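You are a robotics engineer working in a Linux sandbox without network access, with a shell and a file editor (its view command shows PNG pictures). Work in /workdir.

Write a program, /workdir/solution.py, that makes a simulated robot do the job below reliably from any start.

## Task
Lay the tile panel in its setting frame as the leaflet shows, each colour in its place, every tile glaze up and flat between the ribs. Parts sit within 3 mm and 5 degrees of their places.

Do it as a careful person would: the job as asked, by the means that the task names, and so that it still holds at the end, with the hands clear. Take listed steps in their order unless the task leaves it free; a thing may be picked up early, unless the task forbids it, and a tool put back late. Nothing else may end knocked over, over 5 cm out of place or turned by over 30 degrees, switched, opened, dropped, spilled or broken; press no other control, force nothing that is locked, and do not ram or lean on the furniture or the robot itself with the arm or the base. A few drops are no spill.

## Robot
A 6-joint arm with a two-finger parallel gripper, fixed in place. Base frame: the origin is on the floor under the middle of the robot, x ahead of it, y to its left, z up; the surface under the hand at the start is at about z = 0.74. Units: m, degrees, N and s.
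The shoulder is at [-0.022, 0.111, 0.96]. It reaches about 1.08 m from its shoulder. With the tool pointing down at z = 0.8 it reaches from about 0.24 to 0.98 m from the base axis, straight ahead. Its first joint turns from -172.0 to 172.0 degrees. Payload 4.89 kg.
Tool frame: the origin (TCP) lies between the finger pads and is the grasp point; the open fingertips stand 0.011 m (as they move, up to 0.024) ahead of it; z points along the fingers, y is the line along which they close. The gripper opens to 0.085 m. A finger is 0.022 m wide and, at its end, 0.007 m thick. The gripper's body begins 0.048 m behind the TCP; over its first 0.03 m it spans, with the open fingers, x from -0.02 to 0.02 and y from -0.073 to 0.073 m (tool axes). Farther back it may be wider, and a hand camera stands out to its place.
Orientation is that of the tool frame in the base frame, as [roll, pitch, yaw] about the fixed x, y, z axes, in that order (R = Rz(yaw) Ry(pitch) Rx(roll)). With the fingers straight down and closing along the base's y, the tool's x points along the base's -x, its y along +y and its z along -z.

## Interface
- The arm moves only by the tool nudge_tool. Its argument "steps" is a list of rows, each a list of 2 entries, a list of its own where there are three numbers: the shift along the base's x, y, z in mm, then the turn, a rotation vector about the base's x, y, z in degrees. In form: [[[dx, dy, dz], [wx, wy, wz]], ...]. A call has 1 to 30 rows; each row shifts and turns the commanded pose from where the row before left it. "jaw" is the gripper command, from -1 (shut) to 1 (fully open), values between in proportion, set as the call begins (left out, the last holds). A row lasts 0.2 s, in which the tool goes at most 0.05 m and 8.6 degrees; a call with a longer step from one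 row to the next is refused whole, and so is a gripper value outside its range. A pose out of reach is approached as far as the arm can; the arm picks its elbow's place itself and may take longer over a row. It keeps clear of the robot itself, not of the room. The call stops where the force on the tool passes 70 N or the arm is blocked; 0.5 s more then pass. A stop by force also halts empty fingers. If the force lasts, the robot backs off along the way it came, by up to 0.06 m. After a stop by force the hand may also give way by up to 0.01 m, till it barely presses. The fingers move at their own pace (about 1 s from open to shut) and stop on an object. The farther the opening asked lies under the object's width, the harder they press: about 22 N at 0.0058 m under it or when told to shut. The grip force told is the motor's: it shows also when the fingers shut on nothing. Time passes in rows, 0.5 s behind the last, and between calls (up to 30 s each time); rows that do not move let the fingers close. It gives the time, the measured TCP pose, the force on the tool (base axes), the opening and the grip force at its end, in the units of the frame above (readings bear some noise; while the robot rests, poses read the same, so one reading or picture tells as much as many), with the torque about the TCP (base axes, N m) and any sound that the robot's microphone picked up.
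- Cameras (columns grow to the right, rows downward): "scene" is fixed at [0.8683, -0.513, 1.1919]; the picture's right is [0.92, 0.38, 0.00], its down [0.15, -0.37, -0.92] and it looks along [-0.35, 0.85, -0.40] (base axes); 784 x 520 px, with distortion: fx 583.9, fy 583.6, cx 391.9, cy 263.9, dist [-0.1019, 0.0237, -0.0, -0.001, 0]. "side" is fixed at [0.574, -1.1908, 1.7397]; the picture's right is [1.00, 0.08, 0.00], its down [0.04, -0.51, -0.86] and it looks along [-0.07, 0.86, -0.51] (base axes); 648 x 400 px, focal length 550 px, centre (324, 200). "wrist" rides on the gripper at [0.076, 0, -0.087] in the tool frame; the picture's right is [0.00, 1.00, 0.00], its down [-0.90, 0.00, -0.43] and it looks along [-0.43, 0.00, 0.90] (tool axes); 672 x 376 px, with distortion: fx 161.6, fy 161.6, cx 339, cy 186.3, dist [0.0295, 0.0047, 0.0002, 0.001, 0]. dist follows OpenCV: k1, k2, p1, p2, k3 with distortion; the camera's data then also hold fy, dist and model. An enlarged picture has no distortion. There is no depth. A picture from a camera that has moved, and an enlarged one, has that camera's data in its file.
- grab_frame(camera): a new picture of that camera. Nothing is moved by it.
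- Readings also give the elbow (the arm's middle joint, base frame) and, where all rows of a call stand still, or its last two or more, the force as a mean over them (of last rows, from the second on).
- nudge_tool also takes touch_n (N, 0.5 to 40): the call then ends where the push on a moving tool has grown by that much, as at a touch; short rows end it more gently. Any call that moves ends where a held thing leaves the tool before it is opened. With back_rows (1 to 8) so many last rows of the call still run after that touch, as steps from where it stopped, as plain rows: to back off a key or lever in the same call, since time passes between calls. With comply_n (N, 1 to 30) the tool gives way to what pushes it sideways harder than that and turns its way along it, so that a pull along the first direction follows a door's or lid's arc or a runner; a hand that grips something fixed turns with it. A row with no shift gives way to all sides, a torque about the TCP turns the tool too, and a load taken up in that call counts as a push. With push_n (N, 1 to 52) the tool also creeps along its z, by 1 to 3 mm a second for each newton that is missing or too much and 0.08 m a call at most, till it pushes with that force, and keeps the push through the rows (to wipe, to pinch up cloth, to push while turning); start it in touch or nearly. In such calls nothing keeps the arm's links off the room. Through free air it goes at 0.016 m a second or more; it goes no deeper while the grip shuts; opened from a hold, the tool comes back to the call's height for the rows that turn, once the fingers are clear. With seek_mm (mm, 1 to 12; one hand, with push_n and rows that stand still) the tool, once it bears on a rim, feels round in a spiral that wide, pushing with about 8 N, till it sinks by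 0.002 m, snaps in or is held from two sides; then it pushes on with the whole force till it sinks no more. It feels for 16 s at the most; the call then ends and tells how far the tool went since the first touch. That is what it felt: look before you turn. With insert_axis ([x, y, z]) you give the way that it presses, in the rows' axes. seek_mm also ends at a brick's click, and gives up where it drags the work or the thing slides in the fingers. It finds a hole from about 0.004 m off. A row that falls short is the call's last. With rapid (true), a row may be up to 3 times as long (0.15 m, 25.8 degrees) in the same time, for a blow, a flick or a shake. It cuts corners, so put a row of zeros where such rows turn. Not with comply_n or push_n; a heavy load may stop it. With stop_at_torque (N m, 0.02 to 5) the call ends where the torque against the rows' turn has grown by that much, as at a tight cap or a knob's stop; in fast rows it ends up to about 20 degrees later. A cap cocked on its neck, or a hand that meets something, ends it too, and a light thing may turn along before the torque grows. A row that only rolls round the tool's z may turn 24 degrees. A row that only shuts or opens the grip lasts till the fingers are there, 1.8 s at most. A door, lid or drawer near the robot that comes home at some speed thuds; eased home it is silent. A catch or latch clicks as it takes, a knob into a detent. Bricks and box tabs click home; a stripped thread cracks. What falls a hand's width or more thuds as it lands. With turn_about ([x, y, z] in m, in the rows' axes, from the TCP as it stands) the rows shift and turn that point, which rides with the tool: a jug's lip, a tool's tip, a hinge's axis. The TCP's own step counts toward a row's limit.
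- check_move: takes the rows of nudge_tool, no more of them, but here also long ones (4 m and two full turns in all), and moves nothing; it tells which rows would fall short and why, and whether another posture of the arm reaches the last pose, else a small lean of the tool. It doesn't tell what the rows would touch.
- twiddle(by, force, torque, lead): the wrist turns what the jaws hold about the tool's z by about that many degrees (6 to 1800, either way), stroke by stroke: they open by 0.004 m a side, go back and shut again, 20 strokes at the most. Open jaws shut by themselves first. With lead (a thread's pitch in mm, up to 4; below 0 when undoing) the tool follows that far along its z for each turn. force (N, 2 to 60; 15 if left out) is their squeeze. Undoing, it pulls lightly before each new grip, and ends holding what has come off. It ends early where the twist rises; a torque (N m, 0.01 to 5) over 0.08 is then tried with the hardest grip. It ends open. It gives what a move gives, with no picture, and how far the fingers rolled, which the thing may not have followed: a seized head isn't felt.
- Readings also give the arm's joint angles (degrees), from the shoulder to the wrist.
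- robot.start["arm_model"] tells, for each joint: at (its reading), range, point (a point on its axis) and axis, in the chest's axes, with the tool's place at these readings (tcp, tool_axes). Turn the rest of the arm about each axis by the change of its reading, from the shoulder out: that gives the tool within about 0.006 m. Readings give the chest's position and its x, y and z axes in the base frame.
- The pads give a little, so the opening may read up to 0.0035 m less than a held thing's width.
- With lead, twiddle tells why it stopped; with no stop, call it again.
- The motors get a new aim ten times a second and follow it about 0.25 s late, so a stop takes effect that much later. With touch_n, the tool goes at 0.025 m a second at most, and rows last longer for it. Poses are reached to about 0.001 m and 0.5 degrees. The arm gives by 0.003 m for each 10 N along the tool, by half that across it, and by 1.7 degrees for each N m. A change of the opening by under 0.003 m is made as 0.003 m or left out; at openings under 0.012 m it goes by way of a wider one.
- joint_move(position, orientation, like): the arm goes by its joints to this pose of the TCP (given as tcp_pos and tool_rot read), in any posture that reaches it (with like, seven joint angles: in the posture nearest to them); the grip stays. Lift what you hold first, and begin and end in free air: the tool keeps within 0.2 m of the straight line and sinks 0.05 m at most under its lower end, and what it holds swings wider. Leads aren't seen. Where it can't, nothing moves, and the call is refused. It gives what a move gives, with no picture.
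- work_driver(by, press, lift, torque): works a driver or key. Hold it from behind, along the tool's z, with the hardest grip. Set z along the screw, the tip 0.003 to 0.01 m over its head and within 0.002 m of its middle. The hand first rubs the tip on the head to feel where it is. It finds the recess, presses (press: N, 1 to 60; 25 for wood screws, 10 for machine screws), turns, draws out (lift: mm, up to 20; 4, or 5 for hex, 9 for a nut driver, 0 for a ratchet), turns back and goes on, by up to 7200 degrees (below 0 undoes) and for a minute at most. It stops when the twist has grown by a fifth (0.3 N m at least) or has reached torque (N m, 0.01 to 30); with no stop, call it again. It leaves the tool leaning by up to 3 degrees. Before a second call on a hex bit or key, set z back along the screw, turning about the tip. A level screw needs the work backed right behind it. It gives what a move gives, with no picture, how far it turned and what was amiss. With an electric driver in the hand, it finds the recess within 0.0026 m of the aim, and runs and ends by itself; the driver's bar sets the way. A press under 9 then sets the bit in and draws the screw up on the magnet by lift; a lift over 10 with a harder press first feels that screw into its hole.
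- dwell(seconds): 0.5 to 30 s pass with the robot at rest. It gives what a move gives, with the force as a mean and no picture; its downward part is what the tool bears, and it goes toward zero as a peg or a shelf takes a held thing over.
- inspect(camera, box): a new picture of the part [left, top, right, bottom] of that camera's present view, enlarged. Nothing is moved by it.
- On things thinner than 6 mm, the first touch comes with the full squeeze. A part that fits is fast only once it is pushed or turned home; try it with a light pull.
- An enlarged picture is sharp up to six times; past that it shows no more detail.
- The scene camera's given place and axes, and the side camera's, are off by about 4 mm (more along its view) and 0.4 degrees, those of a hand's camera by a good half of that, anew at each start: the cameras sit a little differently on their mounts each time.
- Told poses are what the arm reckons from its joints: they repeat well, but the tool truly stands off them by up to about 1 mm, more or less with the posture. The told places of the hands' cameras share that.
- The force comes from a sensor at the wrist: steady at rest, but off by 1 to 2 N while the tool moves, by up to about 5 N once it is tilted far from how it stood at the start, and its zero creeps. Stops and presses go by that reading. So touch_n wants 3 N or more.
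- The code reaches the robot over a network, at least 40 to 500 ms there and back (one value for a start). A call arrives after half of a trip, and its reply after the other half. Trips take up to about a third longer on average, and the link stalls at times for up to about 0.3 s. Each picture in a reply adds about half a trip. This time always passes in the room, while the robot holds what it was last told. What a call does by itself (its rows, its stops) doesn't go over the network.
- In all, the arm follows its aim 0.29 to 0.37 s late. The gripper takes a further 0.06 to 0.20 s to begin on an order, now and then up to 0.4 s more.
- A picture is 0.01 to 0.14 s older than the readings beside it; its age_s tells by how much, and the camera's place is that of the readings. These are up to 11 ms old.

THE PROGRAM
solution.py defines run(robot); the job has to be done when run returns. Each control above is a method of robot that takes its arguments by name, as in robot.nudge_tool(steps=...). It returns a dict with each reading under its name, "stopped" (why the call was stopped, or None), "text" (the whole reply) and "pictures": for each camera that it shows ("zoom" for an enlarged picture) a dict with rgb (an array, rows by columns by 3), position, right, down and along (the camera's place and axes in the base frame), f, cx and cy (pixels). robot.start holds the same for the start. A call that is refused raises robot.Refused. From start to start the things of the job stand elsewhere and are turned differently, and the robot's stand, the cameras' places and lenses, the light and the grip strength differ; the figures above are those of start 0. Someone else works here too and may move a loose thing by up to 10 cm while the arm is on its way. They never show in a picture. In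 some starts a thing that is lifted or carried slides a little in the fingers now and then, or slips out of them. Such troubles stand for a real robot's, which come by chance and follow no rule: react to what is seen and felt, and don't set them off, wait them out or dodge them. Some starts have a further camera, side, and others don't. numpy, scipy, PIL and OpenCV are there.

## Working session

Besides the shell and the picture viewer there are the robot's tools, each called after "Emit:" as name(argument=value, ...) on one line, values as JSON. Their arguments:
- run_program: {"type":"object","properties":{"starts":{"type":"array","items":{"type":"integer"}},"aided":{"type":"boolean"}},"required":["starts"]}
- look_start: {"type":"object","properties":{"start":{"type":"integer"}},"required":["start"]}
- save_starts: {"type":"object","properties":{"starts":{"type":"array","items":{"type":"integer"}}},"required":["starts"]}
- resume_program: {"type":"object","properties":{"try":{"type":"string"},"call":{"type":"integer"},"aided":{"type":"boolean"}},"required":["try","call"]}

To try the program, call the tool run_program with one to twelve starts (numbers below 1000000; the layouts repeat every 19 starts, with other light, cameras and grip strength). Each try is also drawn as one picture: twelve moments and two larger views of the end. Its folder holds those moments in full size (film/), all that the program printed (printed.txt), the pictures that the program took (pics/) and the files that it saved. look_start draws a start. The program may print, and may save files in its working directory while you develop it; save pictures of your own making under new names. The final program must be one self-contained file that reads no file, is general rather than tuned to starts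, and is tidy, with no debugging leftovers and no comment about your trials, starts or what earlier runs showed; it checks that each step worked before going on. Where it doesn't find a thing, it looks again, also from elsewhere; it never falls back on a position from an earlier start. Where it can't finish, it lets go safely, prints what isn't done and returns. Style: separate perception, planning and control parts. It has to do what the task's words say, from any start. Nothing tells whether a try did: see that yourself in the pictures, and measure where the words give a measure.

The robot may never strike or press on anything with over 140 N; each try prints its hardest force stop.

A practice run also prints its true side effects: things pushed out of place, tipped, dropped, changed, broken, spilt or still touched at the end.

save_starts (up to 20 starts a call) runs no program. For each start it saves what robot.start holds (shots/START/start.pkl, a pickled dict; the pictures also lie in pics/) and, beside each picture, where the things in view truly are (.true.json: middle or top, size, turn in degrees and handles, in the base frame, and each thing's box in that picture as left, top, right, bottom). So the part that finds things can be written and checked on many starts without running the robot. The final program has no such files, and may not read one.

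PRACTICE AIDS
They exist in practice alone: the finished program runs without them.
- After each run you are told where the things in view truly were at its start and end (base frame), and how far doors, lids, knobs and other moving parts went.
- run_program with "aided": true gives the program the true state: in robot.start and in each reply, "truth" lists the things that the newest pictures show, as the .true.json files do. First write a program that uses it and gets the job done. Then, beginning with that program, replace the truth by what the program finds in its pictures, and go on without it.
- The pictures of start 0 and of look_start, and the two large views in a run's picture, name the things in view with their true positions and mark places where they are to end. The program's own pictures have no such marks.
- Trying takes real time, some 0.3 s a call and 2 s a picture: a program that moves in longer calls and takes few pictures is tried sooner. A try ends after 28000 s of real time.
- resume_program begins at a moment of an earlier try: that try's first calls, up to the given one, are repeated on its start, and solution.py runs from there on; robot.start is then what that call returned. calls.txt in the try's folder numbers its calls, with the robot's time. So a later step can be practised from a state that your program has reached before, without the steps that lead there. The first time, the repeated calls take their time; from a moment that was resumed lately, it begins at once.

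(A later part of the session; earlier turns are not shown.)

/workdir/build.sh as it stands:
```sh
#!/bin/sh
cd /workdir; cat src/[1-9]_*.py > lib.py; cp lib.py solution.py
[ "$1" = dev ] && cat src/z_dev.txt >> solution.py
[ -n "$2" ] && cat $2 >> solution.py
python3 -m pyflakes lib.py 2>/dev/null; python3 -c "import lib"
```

```bash
cd /workdir && sed -n 1100,1670p solution.py
```

```text
        def clearance(stance):
            return self.tall_clearance(stance.pose.apply(points))

        def to_lane(stance):
            return stance.moved([0.0, min(0.0, LANE_Y - stance.p[1]), 0.0])

        def worst(path):
            stances = [a.toward(b, share) for a, b in zip([start] + path, path)
                       for share in np.linspace(0, 1, 16)]
            return min(map(clearance, stances)) - (not all(map(self.reachable, stances[1:])))

        paths = [[goal], [to_lane(start), goal], [to_lane(goal), goal],
                 [to_lane(start), to_lane(goal), goal]]
        enough = min(0.015, clearance(start), clearance(goal)) - 0.002
        scores = [min(worst(path), enough) for path in paths]
        return paths[int(np.argmax(scores))]


def release_rise(stance, laid):
    """How far over the laying stance the fingers must let go, to stay off the tiles beside it."""
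    tips = stance.pose.apply(np.vstack([tip_points(TILE_WIDTH), tip_points(TILE_WIDTH + 2 * RELEASE)]))
    over = [tips[tile.gap(tips) < 0.002, 2] for tile in laid]
    return max(0.0, LAID_Z + 0.0013 - np.concatenate(over + [[np.inf]]).min())


# ======================================================================================
# Control
# ======================================================================================

class Trouble(Exception):
    """A step went wrong in a way that the job cannot get round."""


class Arm:
    """Moves the tool through stances, and takes pictures, in the coordinates of self.work."""

    MAX_ROWS, MAX_TURN, TOUCH = 30, 8.0, 4.0

    def __init__(self, robot):
        self.robot = robot
        self.work = self.mount = Pose.flat(0, 0, 0)
        self._read(robot.start)
        self.aim, self.asked_opening = self.tool, self.opening
        self.lens_in_tool = self.tool.inverse() @ told_camera(robot.start["pictures"]["wrist"])

    def _read(self, reply):
        rotation = Rotation.from_euler("xyz", reply["tool_rot"], degrees=True)
        self.tool = Pose(np.array(reply["tcp_pos"], float), rotation.as_matrix())
        self.opening, self.squeeze = reply["grip_width"], reply["finger_force"]
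        self.stopped = reply["stopped"]
        self.lost_hold = "left the tool" in (self.stopped or "")

    @property
    def pose(self):
        return self.work.inverse() @ self.tool

    @property
    def stance(self):
        return Stance.of(self.pose)

    @property
    def tips_z(self):
        return self.pose.p[2] - fingertip(self.opening)

    @property
    def holding(self):
        return self.opening > self.asked_opening + 0.0045 and self.squeeze > 5

    def _send(self, poses, opening, options):
        """One row for each pose (base coordinates). Returns False if the motion was stopped."""
        if opening is not None:
            self.asked_opening = opening
            options = dict(options, jaw=float(np.clip(2 * opening / MAX_OPENING - 1, -1, 1)))
        for first in range(0, len(poses), self.MAX_ROWS):
            rows = []
            for pose in poses[first:first + self.MAX_ROWS]:
                turn = Rotation.from_matrix(pose.R @ self.aim.R.T).as_rotvec(degrees=True)
                rows.append([(1000 * (pose.p - self.aim.p)).tolist(), turn.tolist()])
                self.aim = pose
            self._read(self.robot.nudge_tool(steps=rows, **options))
            # The arm's own aim creeps against ours, so ours follows the readings a little.
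            miss = self.tool.p - self.aim.p
            if self.stopped or np.linalg.norm(miss) > 0.006:
                self.aim = self.tool
                return False
            twist = Rotation.from_matrix(self.tool.R @ self.aim.R.T).as_rotvec()
            drift = Pose.step(0.3 * np.r_[miss, twist])
            self.aim = Pose(self.aim.p + drift.p, drift.R @ self.aim.R)
        return True

    def move(self, path, stride=0.04, opening=None, settle=0, **options):
        """Goes through the stances, at most stride a row, and stands still for settle rows."""
        poses, start = [], Stance.of(self.work.inverse() @ self.aim)
        for goal in path:
            turn = np.abs(goal.angles - start.angles).sum()
            rows = int(max(np.linalg.norm(goal.p - start.p) / stride, turn / self.MAX_TURN)) + 1
            poses += [self.work @ start.toward(goal, (k + 1) / rows).pose for k in range(rows)]
            start = goal
        return self._send(poses + poses[-1:] * settle, opening, options)

    def feel(self, goal, stride=0.004, **options):
        """Goes gently toward goal. Returns True if it touched something on the way."""
        return not self.move([goal], stride, touch_n=self.TOUCH, **options)

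    def set_opening(self, opening):
        self._send([self.aim] * 5, opening, {})

    def rest(self):
        self._send([self.aim] * 3, None, {})

    def land(self, goal, tolerance=0.00045):
        """The joints stick on small errors, so hops off and back until the tool rests on goal."""
        for _ in range(8):
            miss = self.stance.p - goal.p
            off = max(np.linalg.norm(miss[:2]), abs(miss[2]),
                      0.04 * np.radians(abs(self.stance.heading - goal.heading)))
            if off < tolerance:
                break
            hop = replace(goal.moved([0.0015, 0.001, 0.0025]), heading=goal.heading + 0.7)
            if not self.move([hop, hop, goal], settle=1):
                break
            tolerance += 0.00004
        return off

    def picture(self, points, camera="wrist"):
        """An enlarged picture that holds the given points."""
        lens = self.robot.start["pictures"][camera]
        pose = self.tool @ self.lens_in_tool if camera == "wrist" else told_camera(lens)
        rays = pose.local(self.work.apply(points))
        pixels = lens["f"] * rays[:, :2] / np.maximum(rays[:, 2:], 0.02) + (lens["cx"], lens["cy"])
        size = np.array(lens["rgb"].shape[1::-1])
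        low = np.clip(pixels.min(axis=0) - 6, 0, size - 40)
        high = np.clip(pixels.max(axis=0) + 6, low + 40, size)
        box = [int(value) for value in (*low, *high)]
        return self.robot.inspect(camera=camera, box=box)["pictures"]["zoom"]

    def view(self, points, blank=(finger_points, linkage_points)):
        """A view of the given points through the hand's camera, with these parts of it blanked out."""
        picture = self.picture(points)
        # The camera's told place has an offset of its own, so it is reckoned from the TCP instead.
        axes = told_camera(picture).R
        camera = Pose(self.tool.p - axes @ self.lens_in_tool.inverse().p, axes)
        view = View(picture, self.work.inverse() @ camera @ self.mount)
        for part, side in itertools.product(blank, (-1, 1)):
            view.hide(self.pose.apply(part(self.opening, side)))
        return view


# ======================================================================================
# The job
# ======================================================================================

FLAT_WITHIN = 0.0013     # a tile that rides on a rib stands at least 2 mm proud
MAX_RISE = 0.0095        # the farthest that a tile may be let fall into its place
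TRIES_PER_TILE = 6
SCAN_SPOTS = ((-0.26, -0.02), (-0.38, -0.02), (-0.38, 0.045), (-0.26, 0.045),
              (0.26, 0.045), (0.38, 0.045), (0.38, -0.02), (0.26, -0.02))
FRAME_CORNERS = np.array([(x, y, 0.0) for x in (-1, 1) for y in (-1, 1)]) * [*FRAME_HALF + 0.03, 0]


def square(middle, half, z=0.0):
    return np.array([(middle[0] + x * half, middle[1] + y * half, z) for x in (-1, 1) for y in (-1, 1)])


class Job:
    def __init__(self, robot):
        self.arm = Arm(robot)
        self.reach = Reach(robot.start)
        self.bench = BenchMap()
        self.planner = self.palette = None
        self.loose, self.laid = [], []
        self.held = None    # in tool coordinates

    @property
    def tiles(self):
        return self.loose + self.laid

    # ---- getting about -------------------------------------------------------------------

    def go(self, *path, **options):
        arm = self.arm
        if not (arm.move(path, **options) or arm.lost_hold and arm.move(path, **options)):
            raise Trouble(f"the arm could not go its way ({arm.stopped or 'out of reach'})")

    def travel(self, goal, opening=None):
        """Takes the empty hand up clear of the tiles and over to goal."""
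        start = self.arm.stance
        tips = tip_points(self.arm.opening)
        if start.lowest(tips) < TRAVEL_Z - 0.005:
            start = start.lifting(tips, TRAVEL_Z)
            self.go(start)
        widest = max(self.arm.opening, opening or 0.0)
        self.go(*self.planner.route(start, goal, widest), opening=opening, settle=2)

    # ---- getting to know the bench -------------------------------------------------------

    def spot_frame(self):
        """The frame's rough pose in base coordinates, from whichever camera shows it."""
        arm = self.arm
        middle = arm.tool.p * [1, 1, 0] + BENCH_HEIGHTS.mean() * UP
        for camera in ("scene", "side"):
            if camera not in arm.robot.start["pictures"]:
                continue
            picture = arm.picture(square(middle, 0.9, middle[2]), camera)
            for guess in frame_guesses(View(picture, told_camera(picture)), middle, 1.8, BENCH_HEIGHTS, 3):
                picture = arm.picture(guess.apply(FRAME_CORNERS * 1.1), camera)
                frame = locate_frame(View(picture, told_camera(picture)), guess.p, 0.7, BENCH_HEIGHTS)
                if frame:
                    return frame
        for turn in (0, 45, -90, -45):
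            self.go(replace(arm.stance, heading=arm.stance.heading + turn), settle=1)
            frame = locate_frame(arm.view(square(middle, 0.45, middle[2])), middle, 1.2, BENCH_HEIGHTS)
            if frame:
                return frame
        raise Trouble("the setting frame was not found")

    def measure_frame(self):
        """Looks at the empty frame from several sides and feels its floor, to fix the coordinates."""
        arm = self.arm
        arm.work = self.spot_frame()
        for y, z in ((-0.02, 0.19), (-0.06, 0.25), (0.0, 0.15)):
            self.go(Stance(np.array([0.0, y, z])), opening=PROBE_OPENING, settle=2)
            frame = locate_frame(arm.view(FRAME_CORNERS * 1.2), np.zeros(3), 0.6, (-0.015, 0.0, 0.015))
            if frame:
                break
        else:
            raise Trouble("the setting frame was not seen from above")
        arm.work = arm.work @ frame
        views = [arm.view(FRAME_CORNERS)]
        for x, heading in ((-0.10, 0), (-0.10, -90), (0.12, -90), (0.10, 0), (0.10, 90), (-0.12, 90)):
            stance = Stance(np.array([x, 0.0 if heading else 0.02, 0.08]), heading)
            self.go(stance, settle=2)
            views.append(arm.view(square(stance.pose.apply([0.03, 0.0, 0.0]), 0.075)))
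        across = [place for place in PLACES if place.pose.yaw < 45]
        cell = min(across, key=lambda place: np.linalg.norm(place.pose.p))
        above = Stance(cell.pose.p).lifting(tip_points(PROBE_OPENING), 0.03)
        self.go(above)
        if not arm.feel(above.moved(-0.04 * UP), 0.002):
            raise Trouble("the floor of the frame was not felt")
        touched = np.array([*arm.pose.p[:2], arm.tips_z])
        self.go(above.moved(0.03 * UP))
        frame, arm.mount, error = calibrate(views, touched)
        if error > 0.0006:
            raise Trouble("the frame's ribs are not those of the leaflet")
        arm.work = arm.work @ frame
        self.palette = Palette(views[0])
        self.planner = Planner(self.reach, arm.work, self.bench)
        self.bench.add(views[0], self.palette, [])

    # ---- keeping track of the tiles ------------------------------------------------------

    def unfilled(self, places):
        return [place for place in places if place not in self.laid]

    def due(self):
        """The places still to fill in the leaflet's present step."""
        return next(filter(None, map(self.unfilled, STEPS)), [])

    def missing(self):
        """A tile that the design needs and that is neither laid nor known to lie about, or None."""
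        known = [tile.kind for tile in self.tiles]
        needed = [place.kind for place in PLACES]
        return next((place for place in PLACES if known.count(place.kind) < needed.count(place.kind)), None)

    def note(self, view, middle, span):
        """Brings the list of loose tiles up to date with what a view shows. Returns those seen."""
        found = self.bench.add(view, self.palette, find_loose_tiles(view, self.palette, middle, span))
        before = self.loose
        self.loose = merge_tiles([tile for tile in before if not self.palette.is_gone(view, tile)], found)
        return [tile for tile in self.loose if tile not in before]

    def scan(self, x, y):
        """Looks over the bench around x, y."""
        self.travel(self.planner.overlook(x, y, 0.2), PROBE_OPENING)
        middle = np.array([x, y + 0.01, 0.0])
        self.note(self.arm.view(square(middle, 0.2)), middle, 0.44)

    def search(self, spot, lost):
        """Looks closely around spot, from three sides, for a tile that is not on the lists."""
        views = []
        x, y = np.clip(spot[0], -0.38, 0.38), np.clip(spot[1] + 0.04, -0.05, 0.075)
        for dx, dy in ((0.0, 0.0), (-0.07, -0.06), (0.07, -0.06)):
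            self.travel(self.planner.overlook(x + dx, y + dy, 0.14), MAX_OPENING)
            views.append(self.arm.view(square(spot, 0.125)))
        for stray in find_strays(views, self.palette, spot, 0.28, self.tiles):
            if lies_flat(stray, self.loose):
                break
            place = next((place for place in self.unfilled(PLACES)
                          if place.shape == stray.shape and stray.apart(place) < 0.008), None)
            # The ribs round an empty place can look like a tile.
            if place and self.press(place) < -FLAT_WITHIN:
                continue
            green = self.palette.is_green(np.vstack([face_tones(view, stray) for view in views]))
            colour = "green" if green else "grey" if lost.colour == "green" else lost.colour
            stray = replace(stray, votes=(colour,))
            if not (place in self.due() and place.kind == stray.kind == lost.kind and self.settle(place)):
                self.loose = [tile for tile in self.loose if tile.on_bench] + [stray]
            return
        for view in views:
            self.note(view, spot, 0.3)

    def account(self):
        """Looks everywhere until it is known where each tile is."""
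        for x, y in SCAN_SPOTS:
            if self.missing():
                self.scan(x, y)
        for y, x in itertools.product((-0.04, 0.08), (-0.12, 0.0, 0.12, 0.25, 0.38, -0.25, -0.38)):
            if self.missing():
                self.search(np.array([x, y, 0.0]), self.missing())
        for place in self.due():
            if self.missing() and self.missing().kind == place.kind and self.press(place) > -FLAT_WITHIN:
                self.settle(place)
        if self.missing():
            raise Trouble(f"a {self.missing().kind} tile cannot be found")

    # ---- handling tiles ------------------------------------------------------------------

    def look_again(self, tile, grasp):
        """Goes over a tile and returns it as it lies now, or None if it is no longer seen there."""
        upright = grasp.stance.lean < 5
        stance = grasp.above if upright else self.planner.viewpoint(tile.pose.p, grasp.stance.heading)
        if stance is None or not tile.on_bench:
            return tile
        self.travel(stance, max(grasp.opening, 0.07))
        seen = self.note(self.arm.view(square(tile.pose.p, 0.075)), tile.pose.p, 0.22)
        return next((new for new in seen if new.kind == tile.kind and new.overlaps(tile)), None)

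    def pinch(self, tile, grasp):
        """Takes hold of a tile. Returns whether the hand has it."""
        arm = self.arm
        self.travel(grasp.above, grasp.opening)
        if not arm.feel(grasp.stance):
            arm.land(grasp.stance, 0.0007)
            arm.set_opening(grasp.width - 0.008)
            if arm.holding and arm.opening < grasp.span + 0.0035:
                pose = arm.pose.inverse() @ tile.pose
                self.held = replace(tile, pose=Pose(pose.p * [1, 0, 1], pose.R))
                return True
            arm.set_opening(grasp.opening)
        self.planner.failed.append(grasp.stance)
        self.go(grasp.above)
        return False

    def take(self, tile, grasp):
        """Checks that a tile is still there and takes it. Returns the grasp used, or None."""
        seen = grasp and self.look_again(tile, grasp)
        if seen is None:
            self.loose = [other for other in self.loose if other is not tile]
            return None
        grasp = self.planner.best_grasp(seen, self.tiles)
        if grasp is None:
            return None
        self.loose.remove(seen)
        return grasp if self.pinch(seen, grasp) else None

    def still_held(self):
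        if self.held and not self.arm.holding:
            self.arm.rest()
            if not self.arm.holding:
                self.held = None
        return self.held is not None

    def measure_held(self):
        """Looks at the tile in the hand. Returns whether it is still there."""
        if self.still_held():
            arm = self.arm
            view = arm.view(arm.pose.apply(self.held.top_points(-0.014, 2)), blank=())
            self.held = find_in_hand(view, arm.pose, self.held) or self.held
        return self.still_held()

    def carry(self, goal):
        """Brings the held tile over goal, low so that a slip does no harm. Returns whether it came."""
        arm = self.arm
        goal = goal.lifting(self.held.corners, CARRY_Z)
        for _ in range(2):
            start = arm.stance.lifting(self.held.corners, CARRY_Z)
            if start.p[2] > arm.stance.p[2] + 0.003:
                arm.move([start], 0.012)
            path = self.planner.route(start, goal, arm.opening)
            there = self.still_held() and arm.move(path, 0.03, settle=1)
            if there or not self.still_held():
                return self.measure_held()
            if not arm.lost_hold:
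                break
        raise Trouble(f"a tile could not be carried ({arm.stopped or 'out of reach'})")

    def let_go(self):
        arm = self.arm
        arm.set_opening(min(arm.opening + 2 * RELEASE, MAX_OPENING))
        self.held = None
        self.go(arm.stance.moved(0.012 * UP), stride=0.006)

    def set_aside(self):
        """Sets the held tile down on the bench where it can be taken squarely. Returns whether it did."""
        arm = self.arm
        goal = self.planner.resting_stance(arm.stance, self.held, arm.opening + 2 * RELEASE, self.tiles)
        if goal is None:
            raise Trouble("there is no room on the bench to change grip")
        if self.carry(goal):
            arm.feel(goal.lifting(self.held.corners, -0.005), 0.003)
        if not self.still_held():
            return False
        pose = arm.pose @ self.held.pose
        self.loose.append(replace(self.held, pose=Pose.flat(*pose.p[:2], TILE_THICK / 2, pose.yaw)))
        self.let_go()
        return True

    def let_in(self, place):
        """Lines the held tile up just over the ribs of its place and lets it in. Returns whether it did."""
        arm = self.arm
        if not self.carry(self.planner.laying_stance(arm.stance, self.held, place, self.laid)):
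            return False
        goal = self.planner.laying_stance(arm.stance, self.held, place, self.laid)
        rise = release_rise(goal, self.laid)
        if rise > MAX_RISE:
            return False
        ready = goal.moved(max(rise, RIB_Z + 0.0013 - FLOOR_Z) * UP)
        arm.move([goal.lifting(self.held.corners, CARRY_Z)])
        if self.still_held() and arm.feel(ready):
            if arm.pose.p[2] > ready.p[2] + 0.0012:
                return False
            ready = ready.moved(0.0012 * UP)
        if not self.still_held():
            return False
        arm.land(ready)
        if rise == 0:
            arm.feel(goal.moved(0.0015 * UP), 0.0015)
        self.let_go()
        return True

    def press(self, place):
        """Presses lightly on a place. Returns how far over a laid tile's face the fingers stopped."""
        arm = self.arm
        heading = arm.stance.heading if abs(arm.stance.heading) < 100 else 0.0
        above = Stance(place.pose.p, heading).lifting(tip_points(PROBE_OPENING), LAID_Z + 0.015)
        if np.linalg.norm(arm.pose.p - above.p) > 0.03:
            self.travel(above.moved(0.012 * UP), PROBE_OPENING)
        self.go(above, opening=PROBE_OPENING, settle=2)
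        arm.feel(above.moved(-0.019 * UP), 0.002)
        height = arm.tips_z - LAID_Z
        self.go(above)
        return height

    def tamp(self, place):
        """Sweeps the fingertips toward a place from each side, to push in a tile that rides on a rib."""
        arm = self.arm
        for heading, side in itertools.product((0.0, np.copysign(90, arm.stance.heading)), (-1, 1)):
            outward = spin("z", heading) @ [0.0, side, 0.0]
            crosswise = np.abs(outward @ place.pose.R)
            opening = max(PROBE_OPENING, 2 * crosswise[1::-1] @ place.half[:2] - 0.03)
            tips = tip_points(opening)
            lean = 15.0 if outward[1] > 0.5 else 0.0    # away from the leaflet
            end = Stance(place.pose.p, heading, lean=lean).lifting(tips, LAID_Z + 0.0015)
            front = end.pose.apply(tips)
            front = ((front[front[:, 2] < LAID_Z + 0.004] - place.pose.p) @ outward).min()
            end = end.moved((crosswise @ place.half - front) * outward)
            start = end.moved(0.014 * outward)
            self.go(arm.stance.lifting(tips, 0.035), start.lifting(tips, 0.035), opening=opening, settle=1)
            if not arm.feel(start):
                arm.feel(end, 0.002)
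        self.go(arm.stance.lifting(tips, 0.035))

    def settle(self, place):
        """Feels whether a tile lies flat in a place, tamping it in if need be, and counts it as laid."""
        height = self.press(place)
        for _ in range(2):
            if height > FLAT_WITHIN:
                self.tamp(place)
                height = self.press(place)
        if abs(height) <= FLAT_WITHIN:
            self.laid.append(place)
        return place in self.laid

    # ---- the leaflet's steps -------------------------------------------------------------

    def choose(self, places):
        """The next place to fill, the tile for it and its grasp.

        With no place: a tile that must first be moved, as it lies on others or hems in one that is
        needed. With no grasp either: a tile that cannot be taken as it seems to lie."""
        def easiest(tiles, spot):
            options = [(tile, self.planner.best_grasp(tile, self.tiles)) for tile in tiles]
            return min(((tile, grasp) for tile, grasp in options if grasp), default=None,
                       key=lambda item: item[1].cost + np.linalg.norm(item[0].pose.p - spot))

        for stray in (tile for tile in self.loose if not tile.on_bench):
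            return None, stray, self.planner.best_grasp(stray, self.tiles)
        for place in places:
            choice = easiest([tile for tile in self.loose if tile.kind == place.kind], place.pose.p)
            if choice:
                return (place, *choice)
        needed = [tile for tile in self.loose if any(tile.kind == place.kind for place in places)]
        for room, tile in itertools.product((0.014, 0.05), needed):
            choice = easiest([other for other in self.loose if tile.gap(other.top_points()).min() < room],
                             tile.pose.p)
            if choice:
                return (None, *choice)
        return None, needed[0], None

    def fetch(self, place, tile, grasp):
        """Brings a tile into its place or else to a free spot. Returns where it went amiss, if it did."""
        grasp = self.take(tile, grasp)
        if grasp is None:
            return tile.pose.p
        ready = place is not None and grasp.direct
        for _ in range(2):
            if ready and self.still_held() and self.let_in(place):
                return None if self.settle(place) else place.pose.p
        if not (self.still_held() and self.set_aside()):
            return self.arm.pose.p
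        return place.pose.p if ready else None

    def lay(self):
        for _ in range(TRIES_PER_TILE * len(PLACES)):
            self.account()
            if not self.due():
                return
            place, tile, grasp = self.choose(self.due())
            amiss = self.fetch(place, tile, grasp)
            if amiss is not None:
                self.search(amiss * [1, 1, 0], tile)
        raise Trouble("the tiles would not go in")

    def check_panel(self):
        """Feels each tile once more, and strikes those that do not lie flat off the list."""
        for place in PLACES:
            self.laid.remove(place)
            if not self.settle(place):
                self.search(place.pose.p * [1, 1, 0], place)

    def check_colours(self):
        wrong = PLACES
        for x in (0.0, -0.12, 0.12):
            if wrong:
                self.travel(self.planner.overlook(x, 0.0, 0.2))
                seen = wrong_colours(self.arm.view(FRAME_CORNERS), self.palette)
                wrong = [place for place in wrong if place in seen]
        if wrong:
            raise Trouble("the colour looks wrong in the place of a " + ", a ".join(p.kind for p in wrong))

    def work(self):
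        self.measure_frame()
        for x, y in SCAN_SPOTS:
            self.scan(x, y)
        for _ in range(3):
            self.lay()
            self.check_panel()
            if not self.due():
                return self.check_colours()
        raise Trouble("some tiles do not stay flat")

    def withdraw(self):
        """Sets down whatever is held and takes the hand clear."""
        arm = self.arm
        if self.still_held():
            arm.feel(arm.stance.lifting(self.held.corners, -0.005), 0.003)
            self.let_go()
        if arm.tips_z < 0.15:
            arm.move([arm.stance.moved((0.15 - arm.tips_z) * UP)], settle=1)


def run(robot):
    job = Job(robot)
    for part in (job.work, job.withdraw):
        try:
            part()
        except Exception as trouble:    # whatever went wrong, the hand must still be taken clear
            left = ", ".join(place.kind for place in job.unfilled(PLACES)) or "none"
            print(f"Not done: {trouble}. Tiles not laid: {left}.")
```

```bash
cd /workdir && ls runs | tail -15; ls runs/019_start33 runs/019_start33/pics | head -30; sed -n 130,142p runs/019_start33/calls.txt | cut -c1-260; cp solution.py v/final_candidate_1.py; md5sum solution.py
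```

```text
018_start26
018_start27
018_start31
019_start22
019_start24
019_start25
019_start28
019_start29
019_start30
019_start32
019_start33
019_start34
019_start35
019_start36
019_start37
runs/019_start33:
calls.txt
film
film.png
log.txt
pics
printed.txt
rec.pkl
solution.py

runs/019_start33/pics:
000_scene.json
000_scene.png
000_side.json
000_side.png
000_wrist.json
000_wrist.png
001_zoom.json
001_zoom.png
002_zoom.json
002_zoom.png
005_zoom.json
005_zoom.png
006_zoom.json
006_zoom.png
008_zoom.json
008_zoom.png
011_zoom.json
011_zoom.png
013_zoom.json
130 222.7 s nudge_tool
131 222.8 s inspect
132 224.9 s nudge_tool
133 227.6 s nudge_tool
134 229.7 s nudge_tool
135 230.8 s nudge_tool
136 232.8 s nudge_tool
137 234.1 s nudge_tool
138 235.0 s nudge_tool
139 237.7 s nudge_tool
140 237.8 s inspect
141 239.5 s nudge_tool
142 239.6 s inspect
f6346fc5f8aa2cffc21b6c61dc4ed595  solution.py
```

```bash
cd /workdir && grep -l "def still_held" src/*.py && python3 - <<'E'
import glob
for f in glob.glob('src/[1-9]_*.py'):
    s=open(f).read()
    old="""            if not self.arm.holding:
                self.held = None
"""
    if old in s:
        assert s.count(old)==1
        s=s.replace(old,"""            if not self.arm.holding:
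                print(f"A {self.held.kind} tile slipped from the fingers.")
                self.held = None
""")
        open(f,'w').write(s); print('edited',f)
E
./build.sh && diff v/final_candidate_1.py solution.py; cp solution.py v/final_candidate_2.py; md5sum solution.py
```

```text
src/5_main.py
edited src/5_main.py
1458a1459
>                 print(f"A {self.held.kind} tile slipped from the fingers.")
229356aaf0af8ac5c0207b424d83ee2a  solution.py
```

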